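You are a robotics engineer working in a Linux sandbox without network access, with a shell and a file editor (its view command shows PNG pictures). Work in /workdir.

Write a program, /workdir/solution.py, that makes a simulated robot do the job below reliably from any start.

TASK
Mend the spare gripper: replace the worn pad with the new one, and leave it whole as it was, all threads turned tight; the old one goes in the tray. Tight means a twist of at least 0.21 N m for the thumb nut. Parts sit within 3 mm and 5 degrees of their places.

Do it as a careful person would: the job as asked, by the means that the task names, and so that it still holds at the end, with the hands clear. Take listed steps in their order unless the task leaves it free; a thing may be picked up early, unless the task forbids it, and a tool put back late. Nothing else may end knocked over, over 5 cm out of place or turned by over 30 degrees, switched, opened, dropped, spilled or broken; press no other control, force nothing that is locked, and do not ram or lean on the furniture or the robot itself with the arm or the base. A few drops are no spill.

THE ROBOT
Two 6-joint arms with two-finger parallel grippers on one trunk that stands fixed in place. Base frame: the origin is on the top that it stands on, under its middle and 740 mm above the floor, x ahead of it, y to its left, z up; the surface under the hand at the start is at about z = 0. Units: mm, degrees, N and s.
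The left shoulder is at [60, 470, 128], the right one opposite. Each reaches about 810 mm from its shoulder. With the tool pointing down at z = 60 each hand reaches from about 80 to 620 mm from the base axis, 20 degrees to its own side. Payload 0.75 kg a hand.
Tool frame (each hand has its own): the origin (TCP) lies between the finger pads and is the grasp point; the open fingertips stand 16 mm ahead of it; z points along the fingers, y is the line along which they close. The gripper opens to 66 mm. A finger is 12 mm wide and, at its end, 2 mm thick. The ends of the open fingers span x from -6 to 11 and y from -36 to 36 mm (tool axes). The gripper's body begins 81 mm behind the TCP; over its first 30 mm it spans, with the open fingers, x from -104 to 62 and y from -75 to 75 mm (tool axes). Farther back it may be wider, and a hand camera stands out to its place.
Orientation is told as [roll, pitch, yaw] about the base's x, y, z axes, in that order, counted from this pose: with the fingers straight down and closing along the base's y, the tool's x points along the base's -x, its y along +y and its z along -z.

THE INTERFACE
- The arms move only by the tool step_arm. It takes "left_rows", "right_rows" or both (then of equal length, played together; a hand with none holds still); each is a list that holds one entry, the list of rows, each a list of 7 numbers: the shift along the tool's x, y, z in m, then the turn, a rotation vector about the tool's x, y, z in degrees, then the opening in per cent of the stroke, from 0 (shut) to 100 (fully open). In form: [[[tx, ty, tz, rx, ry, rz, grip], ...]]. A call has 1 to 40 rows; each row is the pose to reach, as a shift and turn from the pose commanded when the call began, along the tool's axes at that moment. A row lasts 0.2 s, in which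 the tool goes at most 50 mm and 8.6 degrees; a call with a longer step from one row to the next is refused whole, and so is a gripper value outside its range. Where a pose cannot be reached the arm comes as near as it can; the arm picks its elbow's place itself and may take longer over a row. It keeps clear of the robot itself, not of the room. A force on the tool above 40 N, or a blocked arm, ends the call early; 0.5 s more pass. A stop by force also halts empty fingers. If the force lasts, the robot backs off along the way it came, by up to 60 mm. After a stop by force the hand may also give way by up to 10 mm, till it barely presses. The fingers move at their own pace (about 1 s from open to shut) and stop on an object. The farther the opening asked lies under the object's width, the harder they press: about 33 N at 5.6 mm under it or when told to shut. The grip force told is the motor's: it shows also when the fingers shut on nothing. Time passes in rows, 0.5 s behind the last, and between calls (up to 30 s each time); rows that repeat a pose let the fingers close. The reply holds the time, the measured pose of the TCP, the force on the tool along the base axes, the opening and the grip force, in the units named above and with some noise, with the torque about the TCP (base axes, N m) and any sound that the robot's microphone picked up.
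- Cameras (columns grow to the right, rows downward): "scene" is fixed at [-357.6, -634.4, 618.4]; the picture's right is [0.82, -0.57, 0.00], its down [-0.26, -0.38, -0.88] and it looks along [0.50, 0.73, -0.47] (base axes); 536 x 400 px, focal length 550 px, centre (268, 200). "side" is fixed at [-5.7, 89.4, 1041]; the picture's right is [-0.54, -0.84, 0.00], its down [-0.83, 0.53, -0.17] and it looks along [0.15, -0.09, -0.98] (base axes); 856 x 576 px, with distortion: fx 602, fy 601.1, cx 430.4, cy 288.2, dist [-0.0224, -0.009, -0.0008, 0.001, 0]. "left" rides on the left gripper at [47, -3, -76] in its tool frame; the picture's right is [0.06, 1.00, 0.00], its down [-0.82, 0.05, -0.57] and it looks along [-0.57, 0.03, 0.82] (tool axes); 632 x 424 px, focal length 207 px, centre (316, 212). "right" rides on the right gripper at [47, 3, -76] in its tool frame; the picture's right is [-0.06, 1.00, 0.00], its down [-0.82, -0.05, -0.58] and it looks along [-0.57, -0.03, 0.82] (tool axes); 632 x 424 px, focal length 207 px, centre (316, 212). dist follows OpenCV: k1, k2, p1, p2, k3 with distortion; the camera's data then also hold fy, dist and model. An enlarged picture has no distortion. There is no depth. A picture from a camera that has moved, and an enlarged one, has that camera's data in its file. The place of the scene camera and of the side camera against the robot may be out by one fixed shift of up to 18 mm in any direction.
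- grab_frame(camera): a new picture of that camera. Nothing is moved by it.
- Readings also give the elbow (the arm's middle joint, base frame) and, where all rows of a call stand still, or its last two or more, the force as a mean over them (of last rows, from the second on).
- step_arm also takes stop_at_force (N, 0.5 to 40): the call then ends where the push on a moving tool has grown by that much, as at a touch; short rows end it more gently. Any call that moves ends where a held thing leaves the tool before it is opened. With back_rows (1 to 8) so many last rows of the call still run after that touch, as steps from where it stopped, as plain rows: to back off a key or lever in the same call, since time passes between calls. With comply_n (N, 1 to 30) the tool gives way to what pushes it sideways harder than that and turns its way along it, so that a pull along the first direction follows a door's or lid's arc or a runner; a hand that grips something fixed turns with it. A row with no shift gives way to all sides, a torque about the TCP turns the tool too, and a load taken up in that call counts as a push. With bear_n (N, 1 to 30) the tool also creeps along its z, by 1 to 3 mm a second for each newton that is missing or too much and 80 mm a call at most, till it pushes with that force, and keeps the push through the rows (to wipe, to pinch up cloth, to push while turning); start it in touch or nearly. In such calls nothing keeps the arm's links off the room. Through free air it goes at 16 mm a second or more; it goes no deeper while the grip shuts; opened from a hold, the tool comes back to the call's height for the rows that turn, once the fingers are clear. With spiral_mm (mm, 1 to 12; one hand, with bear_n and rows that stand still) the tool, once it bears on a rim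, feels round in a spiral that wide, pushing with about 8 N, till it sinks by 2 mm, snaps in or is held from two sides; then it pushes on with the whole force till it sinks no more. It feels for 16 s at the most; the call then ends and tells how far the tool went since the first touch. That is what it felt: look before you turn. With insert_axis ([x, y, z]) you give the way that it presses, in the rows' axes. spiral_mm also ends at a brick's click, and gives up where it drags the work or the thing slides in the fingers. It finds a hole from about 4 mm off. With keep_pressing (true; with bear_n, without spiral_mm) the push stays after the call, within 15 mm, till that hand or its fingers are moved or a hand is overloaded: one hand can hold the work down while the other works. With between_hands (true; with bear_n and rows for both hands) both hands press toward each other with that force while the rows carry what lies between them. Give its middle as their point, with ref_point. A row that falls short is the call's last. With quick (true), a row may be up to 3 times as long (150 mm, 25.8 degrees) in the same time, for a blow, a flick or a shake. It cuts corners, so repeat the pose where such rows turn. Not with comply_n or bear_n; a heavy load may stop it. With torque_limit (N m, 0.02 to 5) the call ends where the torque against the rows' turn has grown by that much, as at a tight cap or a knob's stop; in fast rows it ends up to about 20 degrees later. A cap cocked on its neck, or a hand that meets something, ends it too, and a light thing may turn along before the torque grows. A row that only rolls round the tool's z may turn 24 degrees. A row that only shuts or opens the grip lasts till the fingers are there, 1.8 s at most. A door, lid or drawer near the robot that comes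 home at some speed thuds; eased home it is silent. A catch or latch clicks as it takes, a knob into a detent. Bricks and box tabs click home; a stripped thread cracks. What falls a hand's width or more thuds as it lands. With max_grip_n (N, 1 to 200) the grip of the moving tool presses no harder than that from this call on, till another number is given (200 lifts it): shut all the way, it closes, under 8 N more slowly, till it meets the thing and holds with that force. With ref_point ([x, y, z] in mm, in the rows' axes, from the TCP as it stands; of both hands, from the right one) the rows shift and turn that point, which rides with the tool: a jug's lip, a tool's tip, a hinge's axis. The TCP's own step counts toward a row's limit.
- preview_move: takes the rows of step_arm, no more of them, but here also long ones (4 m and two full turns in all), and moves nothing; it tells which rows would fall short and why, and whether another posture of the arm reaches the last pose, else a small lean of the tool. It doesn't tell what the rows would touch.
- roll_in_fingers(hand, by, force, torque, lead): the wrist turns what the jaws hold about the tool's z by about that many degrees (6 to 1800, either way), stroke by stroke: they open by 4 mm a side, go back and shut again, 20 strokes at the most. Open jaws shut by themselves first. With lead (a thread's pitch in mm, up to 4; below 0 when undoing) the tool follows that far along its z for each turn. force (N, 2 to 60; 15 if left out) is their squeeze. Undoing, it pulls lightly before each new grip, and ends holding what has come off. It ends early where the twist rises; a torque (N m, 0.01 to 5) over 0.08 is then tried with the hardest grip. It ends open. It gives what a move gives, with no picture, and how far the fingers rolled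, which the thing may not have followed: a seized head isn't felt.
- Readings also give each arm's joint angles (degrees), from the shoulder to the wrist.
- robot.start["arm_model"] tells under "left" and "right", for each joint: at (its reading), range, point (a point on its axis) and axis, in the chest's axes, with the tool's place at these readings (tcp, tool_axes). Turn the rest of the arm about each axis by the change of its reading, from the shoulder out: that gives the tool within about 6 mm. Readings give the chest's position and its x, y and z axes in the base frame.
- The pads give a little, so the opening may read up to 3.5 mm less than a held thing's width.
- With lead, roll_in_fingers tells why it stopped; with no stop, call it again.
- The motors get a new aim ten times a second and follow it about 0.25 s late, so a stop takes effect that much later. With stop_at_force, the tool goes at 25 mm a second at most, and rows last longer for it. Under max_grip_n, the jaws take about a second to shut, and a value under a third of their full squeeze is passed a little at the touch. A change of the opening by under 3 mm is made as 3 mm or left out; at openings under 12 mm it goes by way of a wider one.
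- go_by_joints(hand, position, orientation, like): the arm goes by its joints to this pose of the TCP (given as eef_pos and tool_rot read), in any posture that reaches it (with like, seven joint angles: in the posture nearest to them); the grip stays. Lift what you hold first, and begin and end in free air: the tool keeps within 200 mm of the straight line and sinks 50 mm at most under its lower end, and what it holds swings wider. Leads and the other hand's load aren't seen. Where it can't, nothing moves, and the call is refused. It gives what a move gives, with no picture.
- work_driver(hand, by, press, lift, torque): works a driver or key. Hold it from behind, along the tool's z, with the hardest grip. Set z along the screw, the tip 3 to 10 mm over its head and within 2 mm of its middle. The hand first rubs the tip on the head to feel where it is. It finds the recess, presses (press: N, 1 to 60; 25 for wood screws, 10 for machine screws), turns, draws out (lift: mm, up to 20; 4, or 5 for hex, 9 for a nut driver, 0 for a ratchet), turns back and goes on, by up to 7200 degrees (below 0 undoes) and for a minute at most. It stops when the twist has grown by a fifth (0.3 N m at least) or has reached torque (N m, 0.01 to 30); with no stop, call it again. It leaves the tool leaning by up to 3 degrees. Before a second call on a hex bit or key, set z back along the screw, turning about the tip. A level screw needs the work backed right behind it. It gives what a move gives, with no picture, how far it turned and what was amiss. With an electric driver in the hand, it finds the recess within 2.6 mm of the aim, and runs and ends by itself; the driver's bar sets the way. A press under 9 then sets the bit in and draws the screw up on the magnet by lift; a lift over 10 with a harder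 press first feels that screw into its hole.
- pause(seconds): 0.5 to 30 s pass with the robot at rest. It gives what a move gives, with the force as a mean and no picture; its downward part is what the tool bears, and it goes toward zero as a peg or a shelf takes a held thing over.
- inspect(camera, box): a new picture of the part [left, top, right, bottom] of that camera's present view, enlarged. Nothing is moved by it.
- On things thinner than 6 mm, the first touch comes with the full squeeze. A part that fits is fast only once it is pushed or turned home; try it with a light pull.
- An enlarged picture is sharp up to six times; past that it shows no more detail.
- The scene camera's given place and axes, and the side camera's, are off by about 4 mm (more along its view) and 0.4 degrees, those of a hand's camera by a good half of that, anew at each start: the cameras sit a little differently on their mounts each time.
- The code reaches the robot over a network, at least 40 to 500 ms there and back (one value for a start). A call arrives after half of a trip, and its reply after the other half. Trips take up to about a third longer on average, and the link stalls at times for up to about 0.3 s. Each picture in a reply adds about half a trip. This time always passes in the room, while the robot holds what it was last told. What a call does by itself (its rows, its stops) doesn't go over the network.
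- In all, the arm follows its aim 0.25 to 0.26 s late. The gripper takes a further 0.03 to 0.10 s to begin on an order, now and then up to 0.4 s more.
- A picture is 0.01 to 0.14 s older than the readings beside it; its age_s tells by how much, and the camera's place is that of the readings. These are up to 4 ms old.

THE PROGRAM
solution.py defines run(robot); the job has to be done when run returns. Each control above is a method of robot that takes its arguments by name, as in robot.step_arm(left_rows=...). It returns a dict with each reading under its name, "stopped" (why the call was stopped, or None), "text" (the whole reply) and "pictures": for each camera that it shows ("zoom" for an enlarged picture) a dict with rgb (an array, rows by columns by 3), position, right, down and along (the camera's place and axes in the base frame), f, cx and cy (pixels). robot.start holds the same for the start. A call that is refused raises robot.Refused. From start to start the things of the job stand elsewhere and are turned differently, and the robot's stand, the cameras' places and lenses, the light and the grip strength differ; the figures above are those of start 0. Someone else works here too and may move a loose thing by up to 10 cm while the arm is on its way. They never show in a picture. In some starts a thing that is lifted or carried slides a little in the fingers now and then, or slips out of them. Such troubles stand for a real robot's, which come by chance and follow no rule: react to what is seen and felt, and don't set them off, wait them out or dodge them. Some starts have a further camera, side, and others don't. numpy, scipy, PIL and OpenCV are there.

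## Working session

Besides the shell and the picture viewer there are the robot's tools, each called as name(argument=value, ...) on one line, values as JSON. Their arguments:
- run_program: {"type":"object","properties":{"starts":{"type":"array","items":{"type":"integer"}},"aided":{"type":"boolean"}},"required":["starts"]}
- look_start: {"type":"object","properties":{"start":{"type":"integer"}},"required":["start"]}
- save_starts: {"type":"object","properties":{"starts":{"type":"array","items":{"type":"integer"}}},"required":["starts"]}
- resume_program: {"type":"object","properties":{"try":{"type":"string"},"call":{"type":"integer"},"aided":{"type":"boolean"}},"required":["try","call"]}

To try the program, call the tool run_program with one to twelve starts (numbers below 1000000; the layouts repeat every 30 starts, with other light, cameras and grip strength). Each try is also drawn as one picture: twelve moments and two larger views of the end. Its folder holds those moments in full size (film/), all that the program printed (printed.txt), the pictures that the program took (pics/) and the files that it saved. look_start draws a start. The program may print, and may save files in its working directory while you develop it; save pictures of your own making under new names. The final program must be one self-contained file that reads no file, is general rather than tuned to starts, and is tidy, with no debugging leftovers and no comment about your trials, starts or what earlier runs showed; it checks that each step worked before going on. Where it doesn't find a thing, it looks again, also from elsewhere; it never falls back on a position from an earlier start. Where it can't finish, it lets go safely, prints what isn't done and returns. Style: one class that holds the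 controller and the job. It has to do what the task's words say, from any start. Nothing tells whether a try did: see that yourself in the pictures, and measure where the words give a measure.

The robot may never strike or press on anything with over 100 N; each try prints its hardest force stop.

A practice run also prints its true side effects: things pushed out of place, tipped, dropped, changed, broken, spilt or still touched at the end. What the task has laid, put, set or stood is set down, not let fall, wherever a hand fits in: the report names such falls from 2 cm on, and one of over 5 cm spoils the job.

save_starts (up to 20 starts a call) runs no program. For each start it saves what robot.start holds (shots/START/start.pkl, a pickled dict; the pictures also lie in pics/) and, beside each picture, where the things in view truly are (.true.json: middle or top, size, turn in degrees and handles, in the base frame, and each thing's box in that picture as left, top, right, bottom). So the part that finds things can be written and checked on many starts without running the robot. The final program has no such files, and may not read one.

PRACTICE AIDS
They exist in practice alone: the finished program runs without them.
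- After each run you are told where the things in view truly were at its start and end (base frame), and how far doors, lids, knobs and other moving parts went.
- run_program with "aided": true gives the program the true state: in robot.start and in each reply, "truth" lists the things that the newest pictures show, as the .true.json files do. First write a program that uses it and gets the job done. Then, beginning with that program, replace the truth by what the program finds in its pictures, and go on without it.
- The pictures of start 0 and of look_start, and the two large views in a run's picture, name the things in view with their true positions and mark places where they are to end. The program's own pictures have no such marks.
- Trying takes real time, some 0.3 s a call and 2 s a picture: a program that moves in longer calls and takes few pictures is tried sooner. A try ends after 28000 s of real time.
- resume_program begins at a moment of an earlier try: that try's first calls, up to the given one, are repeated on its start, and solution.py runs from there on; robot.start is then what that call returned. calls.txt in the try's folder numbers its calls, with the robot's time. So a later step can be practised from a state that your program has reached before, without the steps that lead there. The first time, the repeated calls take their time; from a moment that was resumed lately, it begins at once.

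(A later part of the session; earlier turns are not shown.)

run_program(starts=[309,310,311,312,313,314,315,316,317,318,319,320])

```text
start 309: the program ran to its end; ended at 575 s after 324 calls; force stops 0; side effects: none; picture: runs/068_start309/film.png
truly, at the start (base frame, mm): finger pad middle [270.0, 24.0, 88.0], turned 90.0 degrees; pad keeper middle [270.0, 62.0, 93.0], turned 90.0 degrees; new pad middle [150.0, -66.0, 26.0], turned -10.0 degrees; pad keeper middle [270.0, -122.0, 93.0], turned -90.0 degrees; thumb nut middle [270.0, 68.0, 107.0], turned -90.0 degrees; thumb nut middle [270.0, -128.0, 107.0], turned -90.0 degrees; worn pad middle [270.0, -84.0, 88.0], turned -90.0 degrees; scrap tray top [222.0, -309.0, 4.0], turned -77.0 degrees; leaflet middle [486.0, -115.0, 133.0], turned -81.0 degrees; tray middle [222.0, -309.0, 15.0], turned -77.0 degrees; work gloves middle [602.0, 409.0, 13.0], turned -102.0 degrees; steel parts dish middle [600.0, 770.0, 21.0], turned -90.0 degrees
truly, at the end (base frame, mm): finger pad middle [270.0, 24.0, 88.0], turned 90.0 degrees; pad keeper middle [270.0, 62.0, 93.0], turned 90.0 degrees; new pad middle [270.0, -84.0, 88.0], turned -90.0 degrees; pad keeper middle [270.0, -122.0, 93.0], turned -90.0 degrees; thumb nut middle [270.0, 68.0, 107.0], turned -90.0 degrees; thumb nut middle [270.0, -128.0, 107.0], turned -159.0 degrees; worn pad middle [227.0, -307.0, 30.0], turned 13.0 degrees; scrap tray top [222.0, -309.0, 4.0], turned -77.0 degrees; tray middle [222.0, -309.0, 15.0], turned -77.0 degrees; leaflet middle [486.0, -115.0, 133.0], turned -81.0 degrees
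Trying again: the nut has slipped out of the fingers.
The new pad is in, the nut is tight (0.31 N m) and the worn pad is in the tray.

start 310: the program ran to its end; ended at 566 s after 326 calls; force stops 0; side effects: none; picture: runs/068_start310/film.png
truly, at the start (base frame, mm): finger pad middle [220.0, 74.0, 88.0], turned 90.0 degrees; pad keeper middle [220.0, 112.0, 93.0], turned 90.0 degrees; new pad middle [124.0, 178.0, 26.0], turned -94.0 degrees; pad keeper middle [220.0, -72.0, 93.0], turned -90.0 degrees; thumb nut middle [220.0, 118.0, 107.0], turned -90.0 degrees; thumb nut middle [220.0, -78.0, 107.0], turned -90.0 degrees; worn pad middle [220.0, -34.0, 88.0], turned -90.0 degrees; scrap tray top [122.0, -177.0, 4.0], turned -56.0 degrees; leaflet middle [453.0, -9.0, 133.0], turned -92.0 degrees; tray middle [122.0, -177.0, 15.0], turned -56.0 degrees; work gloves middle [552.0, 459.0, 13.0], turned -102.0 degrees
truly, at the end (base frame, mm): finger pad middle [220.0, 74.0, 88.0], turned 90.0 degrees; pad keeper middle [220.0, 112.0, 93.0], turned 90.0 degrees; new pad middle [220.0, -35.0, 88.0], turned -90.0 degrees; pad keeper middle [220.0, -72.0, 93.0], turned -90.0 degrees; thumb nut middle [220.0, 118.0, 107.0], turned -90.0 degrees; thumb nut middle [220.0, -78.0, 107.0], turned -56.0 degrees; worn pad middle [128.0, -174.0, 30.0], turned 34.0 degrees; scrap tray top [122.0, -177.0, 4.0], turned -56.0 degrees; tray middle [122.0, -177.0, 15.0], turned -56.0 degrees
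The new pad is in, the nut is tight (0.32 N m) and the worn pad is in the tray.

start 311: the program ran to its end; ended at 641 s after 401 calls; force stops 0; side effects: none; picture: runs/068_start311/film.png
truly, at the start (base frame, mm): finger pad middle [320.0, 74.0, 88.0], turned 90.0 degrees; pad keeper middle [320.0, 112.0, 93.0], turned 90.0 degrees; new pad middle [116.0, 183.0, 26.0], turned -141.0 degrees; pad keeper middle [320.0, -72.0, 93.0], turned -90.0 degrees; thumb nut middle [320.0, 118.0, 107.0], turned -90.0 degrees; thumb nut middle [320.0, -78.0, 107.0], turned -90.0 degrees; worn pad middle [320.0, -34.0, 88.0], turned -90.0 degrees; scrap tray top [320.0, -236.0, 4.0], turned -90.0 degrees; tray middle [320.0, -236.0, 15.0], turned -90.0 degrees; leaflet middle [594.0, -39.0, 133.0], turned -79.0 degrees
truly, at the end (base frame, mm): finger pad middle [320.0, 74.0, 88.0], turned 90.0 degrees; pad keeper middle [320.0, 112.0, 93.0], turned 90.0 degrees; new pad middle [320.0, -35.0, 88.0], turned -90.0 degrees; pad keeper middle [320.0, -72.0, 93.0], turned -90.0 degrees; thumb nut middle [320.0, 118.0, 107.0], turned -90.0 degrees; thumb nut middle [320.0, -78.0, 107.0], turned 169.0 degrees; worn pad middle [326.0, -235.0, 30.0], turned 0.0 degrees; scrap tray top [320.0, -236.0, 4.0], turned -90.0 degrees; tray middle [320.0, -236.0, 15.0], turned -90.0 degrees
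Trying again: the keeper has slipped out of the fingers.
Trying again: the keeper has slipped out of the fingers.
The new pad is in, the nut is tight (0.34 N m) and the worn pad is in the tray.

start 312: the program ran to its end; ended at 628 s after 318 calls; force stops 0; side effects: none; picture: runs/068_start312/film.png
truly, at the start (base frame, mm): finger pad middle [270.0, 124.0, 88.0], turned 90.0 degrees; pad keeper middle [270.0, 162.0, 93.0], turned 90.0 degrees; new pad middle [140.0, 55.0, 26.0], turned 31.0 degrees; pad keeper middle [270.0, -22.0, 93.0], turned -90.0 degrees; thumb nut middle [270.0, 168.0, 107.0], turned -90.0 degrees; thumb nut middle [270.0, -28.0, 107.0], turned -90.0 degrees; worn pad middle [270.0, 16.0, 88.0], turned -90.0 degrees; scrap tray top [279.0, -213.0, 4.0], turned -107.0 degrees; leaflet middle [496.0, -54.0, 133.0], turned -86.0 degrees; tray middle [279.0, -213.0, 15.0], turned -107.0 degrees
truly, at the end (base frame, mm): finger pad middle [270.0, 124.0, 88.0], turned 90.0 degrees; pad keeper middle [270.0, 162.0, 93.0], turned 90.0 degrees; new pad middle [270.0, 16.0, 88.0], turned -90.0 degrees; pad keeper middle [270.0, -22.0, 93.0], turned -90.0 degrees; thumb nut middle [270.0, 168.0, 107.0], turned -90.0 degrees; thumb nut middle [270.0, -28.0, 107.0], turned 94.0 degrees; worn pad middle [281.0, -211.0, 30.0], turned -17.0 degrees; scrap tray top [279.0, -213.0, 4.0], turned -107.0 degrees; tray middle [279.0, -213.0, 15.0], turned -107.0 degrees
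Trying again: the nut has slipped out of the fingers.
The new pad is in, the nut is tight (0.32 N m) and the worn pad is in the tray.

start 313: the program ran to its end; ended at 557 s after 321 calls; force stops 0; side effects: none; picture: runs/068_start313/film.png
truly, at the start (base frame, mm): finger pad middle [270.0, 124.0, 88.0], turned 90.0 degrees; pad keeper middle [270.0, 162.0, 93.0], turned 90.0 degrees; new pad middle [108.0, 55.0, 26.0], turned -121.0 degrees; pad keeper middle [270.0, -22.0, 93.0], turned -90.0 degrees; thumb nut middle [270.0, 168.0, 107.0], turned -90.0 degrees; thumb nut middle [270.0, -28.0, 107.0], turned -90.0 degrees; worn pad middle [270.0, 16.0, 88.0], turned -90.0 degrees; scrap tray top [236.0, -203.0, 4.0], turned -60.0 degrees; leaflet middle [511.0, -21.0, 133.0], turned -93.0 degrees; tray middle [236.0, -203.0, 15.0], turned -60.0 degrees
truly, at the end (base frame, mm): finger pad middle [270.0, 124.0, 88.0], turned 90.0 degrees; pad keeper middle [270.0, 162.0, 93.0], turned 90.0 degrees; new pad middle [270.0, 15.0, 88.0], turned -90.0 degrees; pad keeper middle [270.0, -22.0, 93.0], turned -90.0 degrees; thumb nut middle [270.0, 168.0, 107.0], turned -90.0 degrees; thumb nut middle [270.0, -28.0, 107.0], turned -61.0 degrees; worn pad middle [241.0, -198.0, 30.0], turned 29.0 degrees; scrap tray top [236.0, -202.0, 4.0], turned -60.0 degrees; tray middle [236.0, -202.0, 15.0], turned -60.0 degrees
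The new pad is in, the nut is tight (0.30 N m) and the worn pad is in the tray.

start 314: the program ran to its end; ended at 1117 s after 504 calls; force stops 0; side effects: none; picture: runs/068_start314/film.png
truly, at the start (base frame, mm): finger pad middle [220.0, 124.0, 88.0], turned 90.0 degrees; pad keeper middle [220.0, 162.0, 93.0], turned 90.0 degrees; new pad middle [260.0, 379.0, 26.0], turned 164.0 degrees; pad keeper middle [220.0, -22.0, 93.0], turned -90.0 degrees; thumb nut middle [220.0, 168.0, 107.0], turned -90.0 degrees; thumb nut middle [220.0, -28.0, 107.0], turned -90.0 degrees; worn pad middle [220.0, 16.0, 88.0], turned -90.0 degrees; scrap tray top [139.0, -194.0, 4.0], turned -65.0 degrees; leaflet middle [464.0, 77.0, 133.0], turned -82.0 degrees; tray middle [139.0, -194.0, 15.0], turned -65.0 degrees
truly, at the end (base frame, mm): finger pad middle [220.0, 124.0, 88.0], turned 90.0 degrees; pad keeper middle [220.0, 162.0, 93.0], turned 90.0 degrees; new pad middle [220.0, 15.0, 88.0], turned -90.0 degrees; pad keeper middle [220.0, -22.0, 93.0], turned -90.0 degrees; thumb nut middle [220.0, 168.0, 107.0], turned -90.0 degrees; thumb nut middle [220.0, -28.0, 107.0], turned -54.0 degrees; worn pad middle [134.0, -201.0, 24.0], turned -155.0 degrees; scrap tray top [139.0, -194.0, 4.0], turned -65.0 degrees; tray middle [139.0, -194.0, 15.0], turned -65.0 degrees; leaflet middle [464.0, 77.0, 133.0], turned -82.0 degrees
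Trying again: the worn pad has slipped out of the fingers.
Trying again: the left arm was stopped: it did not get where it was sent.
The new pad is in, the nut is tight (0.32 N m) and the worn pad is in the tray.

start 315: the program ran to its end; ended at 553 s after 351 calls; force stops 0; side effects: none; picture: runs/068_start315/film.png
truly, at the start (base frame, mm): finger pad middle [270.0, 124.0, 88.0], turned 90.0 degrees; pad keeper middle [270.0, 162.0, 93.0], turned 90.0 degrees; new pad middle [147.0, 136.0, 26.0], turned -134.0 degrees; pad keeper middle [270.0, -22.0, 93.0], turned -90.0 degrees; thumb nut middle [270.0, 168.0, 107.0], turned -90.0 degrees; thumb nut middle [270.0, -28.0, 107.0], turned -90.0 degrees; worn pad middle [270.0, 16.0, 88.0], turned -90.0 degrees; scrap tray top [155.0, -194.0, 4.0], turned -119.0 degrees; tray middle [155.0, -194.0, 15.0], turned -119.0 degrees; leaflet middle [572.0, 40.0, 133.0], turned -79.0 degrees
truly, at the end (base frame, mm): finger pad middle [270.0, 124.0, 88.0], turned 90.0 degrees; pad keeper middle [270.0, 162.0, 93.0], turned 90.0 degrees; new pad middle [270.0, 16.0, 88.0], turned -90.0 degrees; pad keeper middle [270.0, -22.0, 93.0], turned -90.0 degrees; thumb nut middle [270.0, 168.0, 107.0], turned -90.0 degrees; thumb nut middle [270.0, -28.0, 107.0], turned 131.0 degrees; worn pad middle [159.0, -195.0, 30.0], turned -30.0 degrees; scrap tray top [155.0, -194.0, 4.0], turned -119.0 degrees; tray middle [155.0, -194.0, 15.0], turned -119.0 degrees
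The new pad is in, the nut is tight (0.31 N m) and the worn pad is in the tray.

start 316: the program ran to its end; ended at 627 s after 342 calls; force stops 0; side effects: none; picture: runs/068_start316/film.png
truly, at the start (base frame, mm): finger pad middle [270.0, 74.0, 88.0], turned 90.0 degrees; pad keeper middle [270.0, 112.0, 93.0], turned 90.0 degrees; new pad middle [215.0, 257.0, 26.0], turned 124.0 degrees; pad keeper middle [270.0, -72.0, 93.0], turned -90.0 degrees; thumb nut middle [270.0, 118.0, 107.0], turned -90.0 degrees; thumb nut middle [270.0, -78.0, 107.0], turned -90.0 degrees; worn pad middle [270.0, -34.0, 88.0], turned -90.0 degrees; scrap tray top [265.0, -290.0, 4.0], turned -72.0 degrees; tray middle [265.0, -290.0, 15.0], turned -72.0 degrees; leaflet middle [572.0, -35.0, 133.0], turned -94.0 degrees
truly, at the end (base frame, mm): finger pad middle [270.0, 74.0, 88.0], turned 90.0 degrees; pad keeper middle [270.0, 112.0, 93.0], turned 90.0 degrees; new pad middle [270.0, -35.0, 88.0], turned -90.0 degrees; pad keeper middle [270.0, -72.0, 93.0], turned -90.0 degrees; thumb nut middle [270.0, 118.0, 107.0], turned -90.0 degrees; thumb nut middle [270.0, -78.0, 107.0], turned -69.0 degrees; worn pad middle [269.0, -287.0, 30.0], turned 18.0 degrees; scrap tray top [265.0, -290.0, 4.0], turned -72.0 degrees; tray middle [265.0, -290.0, 15.0], turned -72.0 degrees
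Trying again: the keeper has slipped out of the fingers.
The new pad is in, the nut is tight (0.31 N m) and the worn pad is in the tray.

start 317: the program ran to its end; ended at 633 s after 349 calls; force stops 0; side effects: none; picture: runs/068_start317/film.png
truly, at the start (base frame, mm): finger pad middle [270.0, 124.0, 88.0], turned 90.0 degrees; pad keeper middle [270.0, 162.0, 93.0], turned 90.0 degrees; new pad middle [351.0, 5.0, 26.0], turned 169.0 degrees; pad keeper middle [270.0, -22.0, 93.0], turned -90.0 degrees; thumb nut middle [270.0, 168.0, 107.0], turned -90.0 degrees; thumb nut middle [270.0, -28.0, 107.0], turned -90.0 degrees; worn pad middle [270.0, 16.0, 88.0], turned -90.0 degrees; scrap tray top [163.0, -220.0, 4.0], turned -104.0 degrees; leaflet middle [501.0, 7.0, 133.0], turned -89.0 degrees; tray middle [163.0, -220.0, 15.0], turned -104.0 degrees
truly, at the end (base frame, mm): finger pad middle [270.0, 124.0, 88.0], turned 90.0 degrees; pad keeper middle [270.0, 162.0, 93.0], turned 90.0 degrees; new pad middle [270.0, 15.0, 88.0], turned -90.0 degrees; pad keeper middle [270.0, -22.0, 93.0], turned -90.0 degrees; thumb nut middle [270.0, 168.0, 107.0], turned -90.0 degrees; thumb nut middle [270.0, -28.0, 107.0], turned -148.0 degrees; worn pad middle [169.0, -223.0, 30.0], turned -15.0 degrees; scrap tray top [163.0, -220.0, 4.0], turned -104.0 degrees; tray middle [163.0, -220.0, 15.0], turned -104.0 degrees
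The new pad is in, the nut is tight (0.30 N m) and the worn pad is in the tray.

start 318: the program ran to its end; ended at 716 s after 368 calls; force stops 0; side effects: none; picture: runs/068_start318/film.png
truly, at the start (base frame, mm): finger pad middle [320.0, 124.0, 88.0], turned 90.0 degrees; pad keeper middle [320.0, 162.0, 93.0], turned 90.0 degrees; new pad middle [417.0, 67.0, 26.0], turned 180.0 degrees; pad keeper middle [320.0, -22.0, 93.0], turned -90.0 degrees; thumb nut middle [320.0, 168.0, 107.0], turned -90.0 degrees; thumb nut middle [320.0, -28.0, 107.0], turned -90.0 degrees; worn pad middle [320.0, 16.0, 88.0], turned -90.0 degrees; scrap tray top [278.0, -216.0, 4.0], turned -126.0 degrees; tray middle [278.0, -216.0, 15.0], turned -126.0 degrees; leaflet middle [637.0, 96.0, 133.0], turned -86.0 degrees
truly, at the end (base frame, mm): finger pad middle [320.0, 124.0, 88.0], turned 90.0 degrees; pad keeper middle [320.0, 162.0, 93.0], turned 90.0 degrees; new pad middle [320.0, 15.0, 88.0], turned -90.0 degrees; pad keeper middle [320.0, -22.0, 93.0], turned -90.0 degrees; thumb nut middle [320.0, 168.0, 107.0], turned -90.0 degrees; thumb nut middle [320.0, -28.0, 107.0], turned -126.0 degrees; worn pad middle [273.0, -212.0, 30.0], turned 145.0 degrees; scrap tray top [278.0, -216.0, 4.0], turned -126.0 degrees; tray middle [278.0, -216.0, 15.0], turned -126.0 degrees
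The new pad is in, the nut is tight (0.36 N m) and the worn pad is in the tray.

start 319: the program ran to its end; ended at 649 s after 345 calls; force stops 0; side effects: none; picture: runs/068_start319/film.png
truly, at the start (base frame, mm): finger pad middle [170.0, 74.0, 88.0], turned 90.0 degrees; pad keeper middle [170.0, 112.0, 93.0], turned 90.0 degrees; new pad middle [70.0, 147.0, 26.0], turned 55.0 degrees; pad keeper middle [170.0, -72.0, 93.0], turned -90.0 degrees; thumb nut middle [170.0, 118.0, 107.0], turned -90.0 degrees; thumb nut middle [170.0, -78.0, 107.0], turned -90.0 degrees; worn pad middle [170.0, -34.0, 88.0], turned -90.0 degrees; scrap tray top [228.0, -249.0, 4.0], turned -97.0 degrees; leaflet middle [478.0, -67.0, 133.0], turned -84.0 degrees; tray middle [228.0, -249.0, 15.0], turned -97.0 degrees; work gloves middle [502.0, 459.0, 13.0], turned -102.0 degrees
truly, at the end (base frame, mm): finger pad middle [170.0, 74.0, 88.0], turned 90.0 degrees; pad keeper middle [170.0, 112.0, 93.0], turned 90.0 degrees; new pad middle [170.0, -34.0, 88.0], turned -90.0 degrees; pad keeper middle [170.0, -72.0, 93.0], turned -90.0 degrees; thumb nut middle [170.0, 118.0, 107.0], turned -90.0 degrees; thumb nut middle [170.0, -78.0, 107.0], turned -127.0 degrees; worn pad middle [231.0, -248.0, 30.0], turned -6.0 degrees; scrap tray top [228.0, -249.0, 4.0], turned -97.0 degrees; tray middle [228.0, -249.0, 15.0], turned -97.0 degrees; leaflet middle [478.0, -67.0, 133.0], turned -84.0 degrees; work gloves middle [502.0, 459.0, 13.0], turned -102.0 degrees
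Trying again: the nut has slipped out of the fingers.
The new pad is in, the nut is tight (0.30 N m) and the worn pad is in the tray.

start 320: the program ran to its end; ended at 589 s after 360 calls; force stops 0; side effects: none; picture: runs/068_start320/film.png
truly, at the start (base frame, mm): finger pad middle [270.0, 124.0, 88.0], turned 90.0 degrees; pad keeper middle [270.0, 162.0, 93.0], turned 90.0 degrees; new pad middle [184.0, 48.0, 26.0], turned -61.0 degrees; pad keeper middle [270.0, -22.0, 93.0], turned -90.0 degrees; thumb nut middle [270.0, 168.0, 107.0], turned -90.0 degrees; thumb nut middle [270.0, -28.0, 107.0], turned -90.0 degrees; worn pad middle [270.0, 16.0, 88.0], turned -90.0 degrees; scrap tray top [335.0, -215.0, 4.0], turned -81.0 degrees; tray middle [335.0, -215.0, 15.0], turned -81.0 degrees; leaflet middle [565.0, 114.0, 133.0], turned -78.0 degrees
truly, at the end (base frame, mm): finger pad middle [270.0, 124.0, 88.0], turned 90.0 degrees; pad keeper middle [270.0, 162.0, 93.0], turned 90.0 degrees; new pad middle [270.0, 16.0, 88.0], turned -90.0 degrees; pad keeper middle [270.0, -22.0, 93.0], turned -90.0 degrees; thumb nut middle [270.0, 168.0, 107.0], turned -90.0 degrees; thumb nut middle [270.0, -28.0, 107.0], turned -66.0 degrees; worn pad middle [337.0, -213.0, 30.0], turned 9.0 degrees; scrap tray top [335.0, -215.0, 4.0], turned -81.0 degrees; tray middle [335.0, -215.0, 15.0], turned -81.0 degrees
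The new pad is in, the nut is tight (0.32 N m) and the worn pad is in the tray.
```

```bash
cd /workdir; md5sum solution.py dev/final_v6.py; ls runs/068_start314; cat runs/068_start314/printed.txt; wc -l runs/068_start314/calls.txt; head -3 runs/068_start314/calls.txt | cut -c1-250; grep -n -i "stop\|short\|block" runs/068_start314/calls.txt | grep -v "stop_at_force" | cut -c1-260 | head -20; grep -n "did not get where" -B14 -A6 solution.py
```

```text
61bdb81fd7dde498e2bb3d63ce95c976  solution.py
61bdb81fd7dde498e2bb3d63ce95c976  dev/final_v6.py
calls.txt
film
film.png
pics
printed.txt
solution.py
Trying again: the worn pad has slipped out of the fingers.
Trying again: the left arm was stopped: it did not get where it was sent.
The new pad is in, the nut is tight (0.32 N m) and the worn pad is in the tray.
504 runs/068_start314/calls.txt
1 1.4 s step_arm
2 1.6 s grab_frame
3 3.8 s step_arm
663-                else:
664-                    aim, last, step = aims.pop(0), T, inv(first) @ T
665-                    rows.append([*step[:3, 3] / 1000, *rotvec(step)])
666-            stopped = self.send(hand, rows, aim, **options)
667-            if stopped:
668-                return stopped
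669-        return None
670-
671-    def send(self, hand, rows, aim, **options):
672-        """Make one call of rows that ends at a joint aim, and check that what the hand held is still there."""
673-        rows = [[*map(float, row), 100 * self.opening[hand] / STROKE] for row in rows]
674-        stopped = self.call("step_arm", **{hand + "_rows": [rows]}, **options)["stopped"]
675-        self.active, self.aim[hand] = hand, aim
676-        if not stopped and np.linalg.norm(gap(self.forward(hand, aim)[0], self.reading(hand))[:3]) > 28:
677:            stopped = "it did not get where it was sent"
678-        if stopped or "bear_n" in options:
679-            self.take_up(hand)
680-        if hand in self.held and not self.holding(hand):
681-            raise Trouble(f"the {self.held.pop(hand)[0]} has slipped out of the fingers")
682-        return stopped
683-
```

View /workdir/runs/068_start314/film.png

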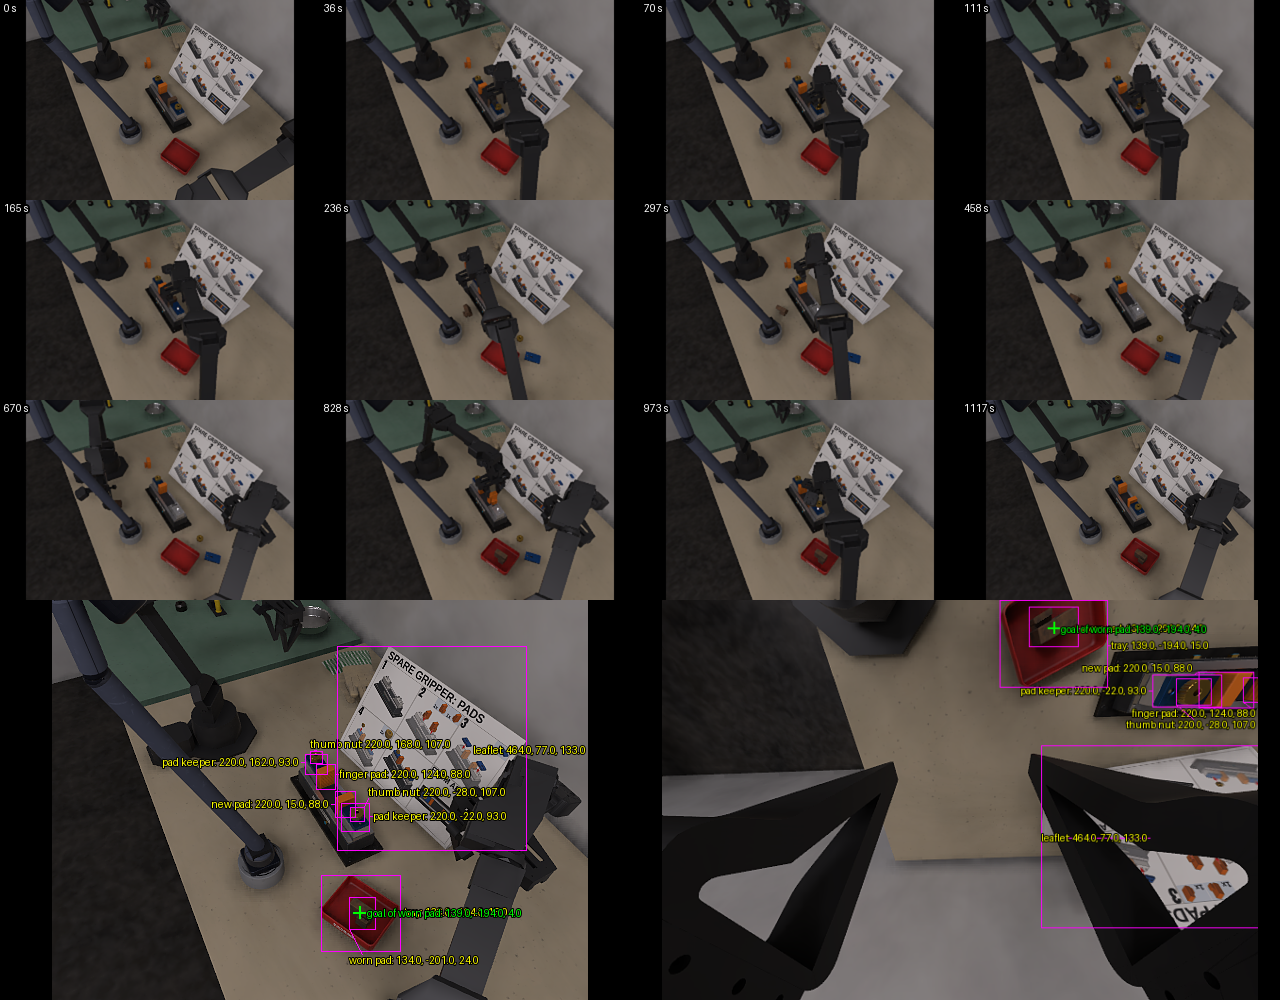

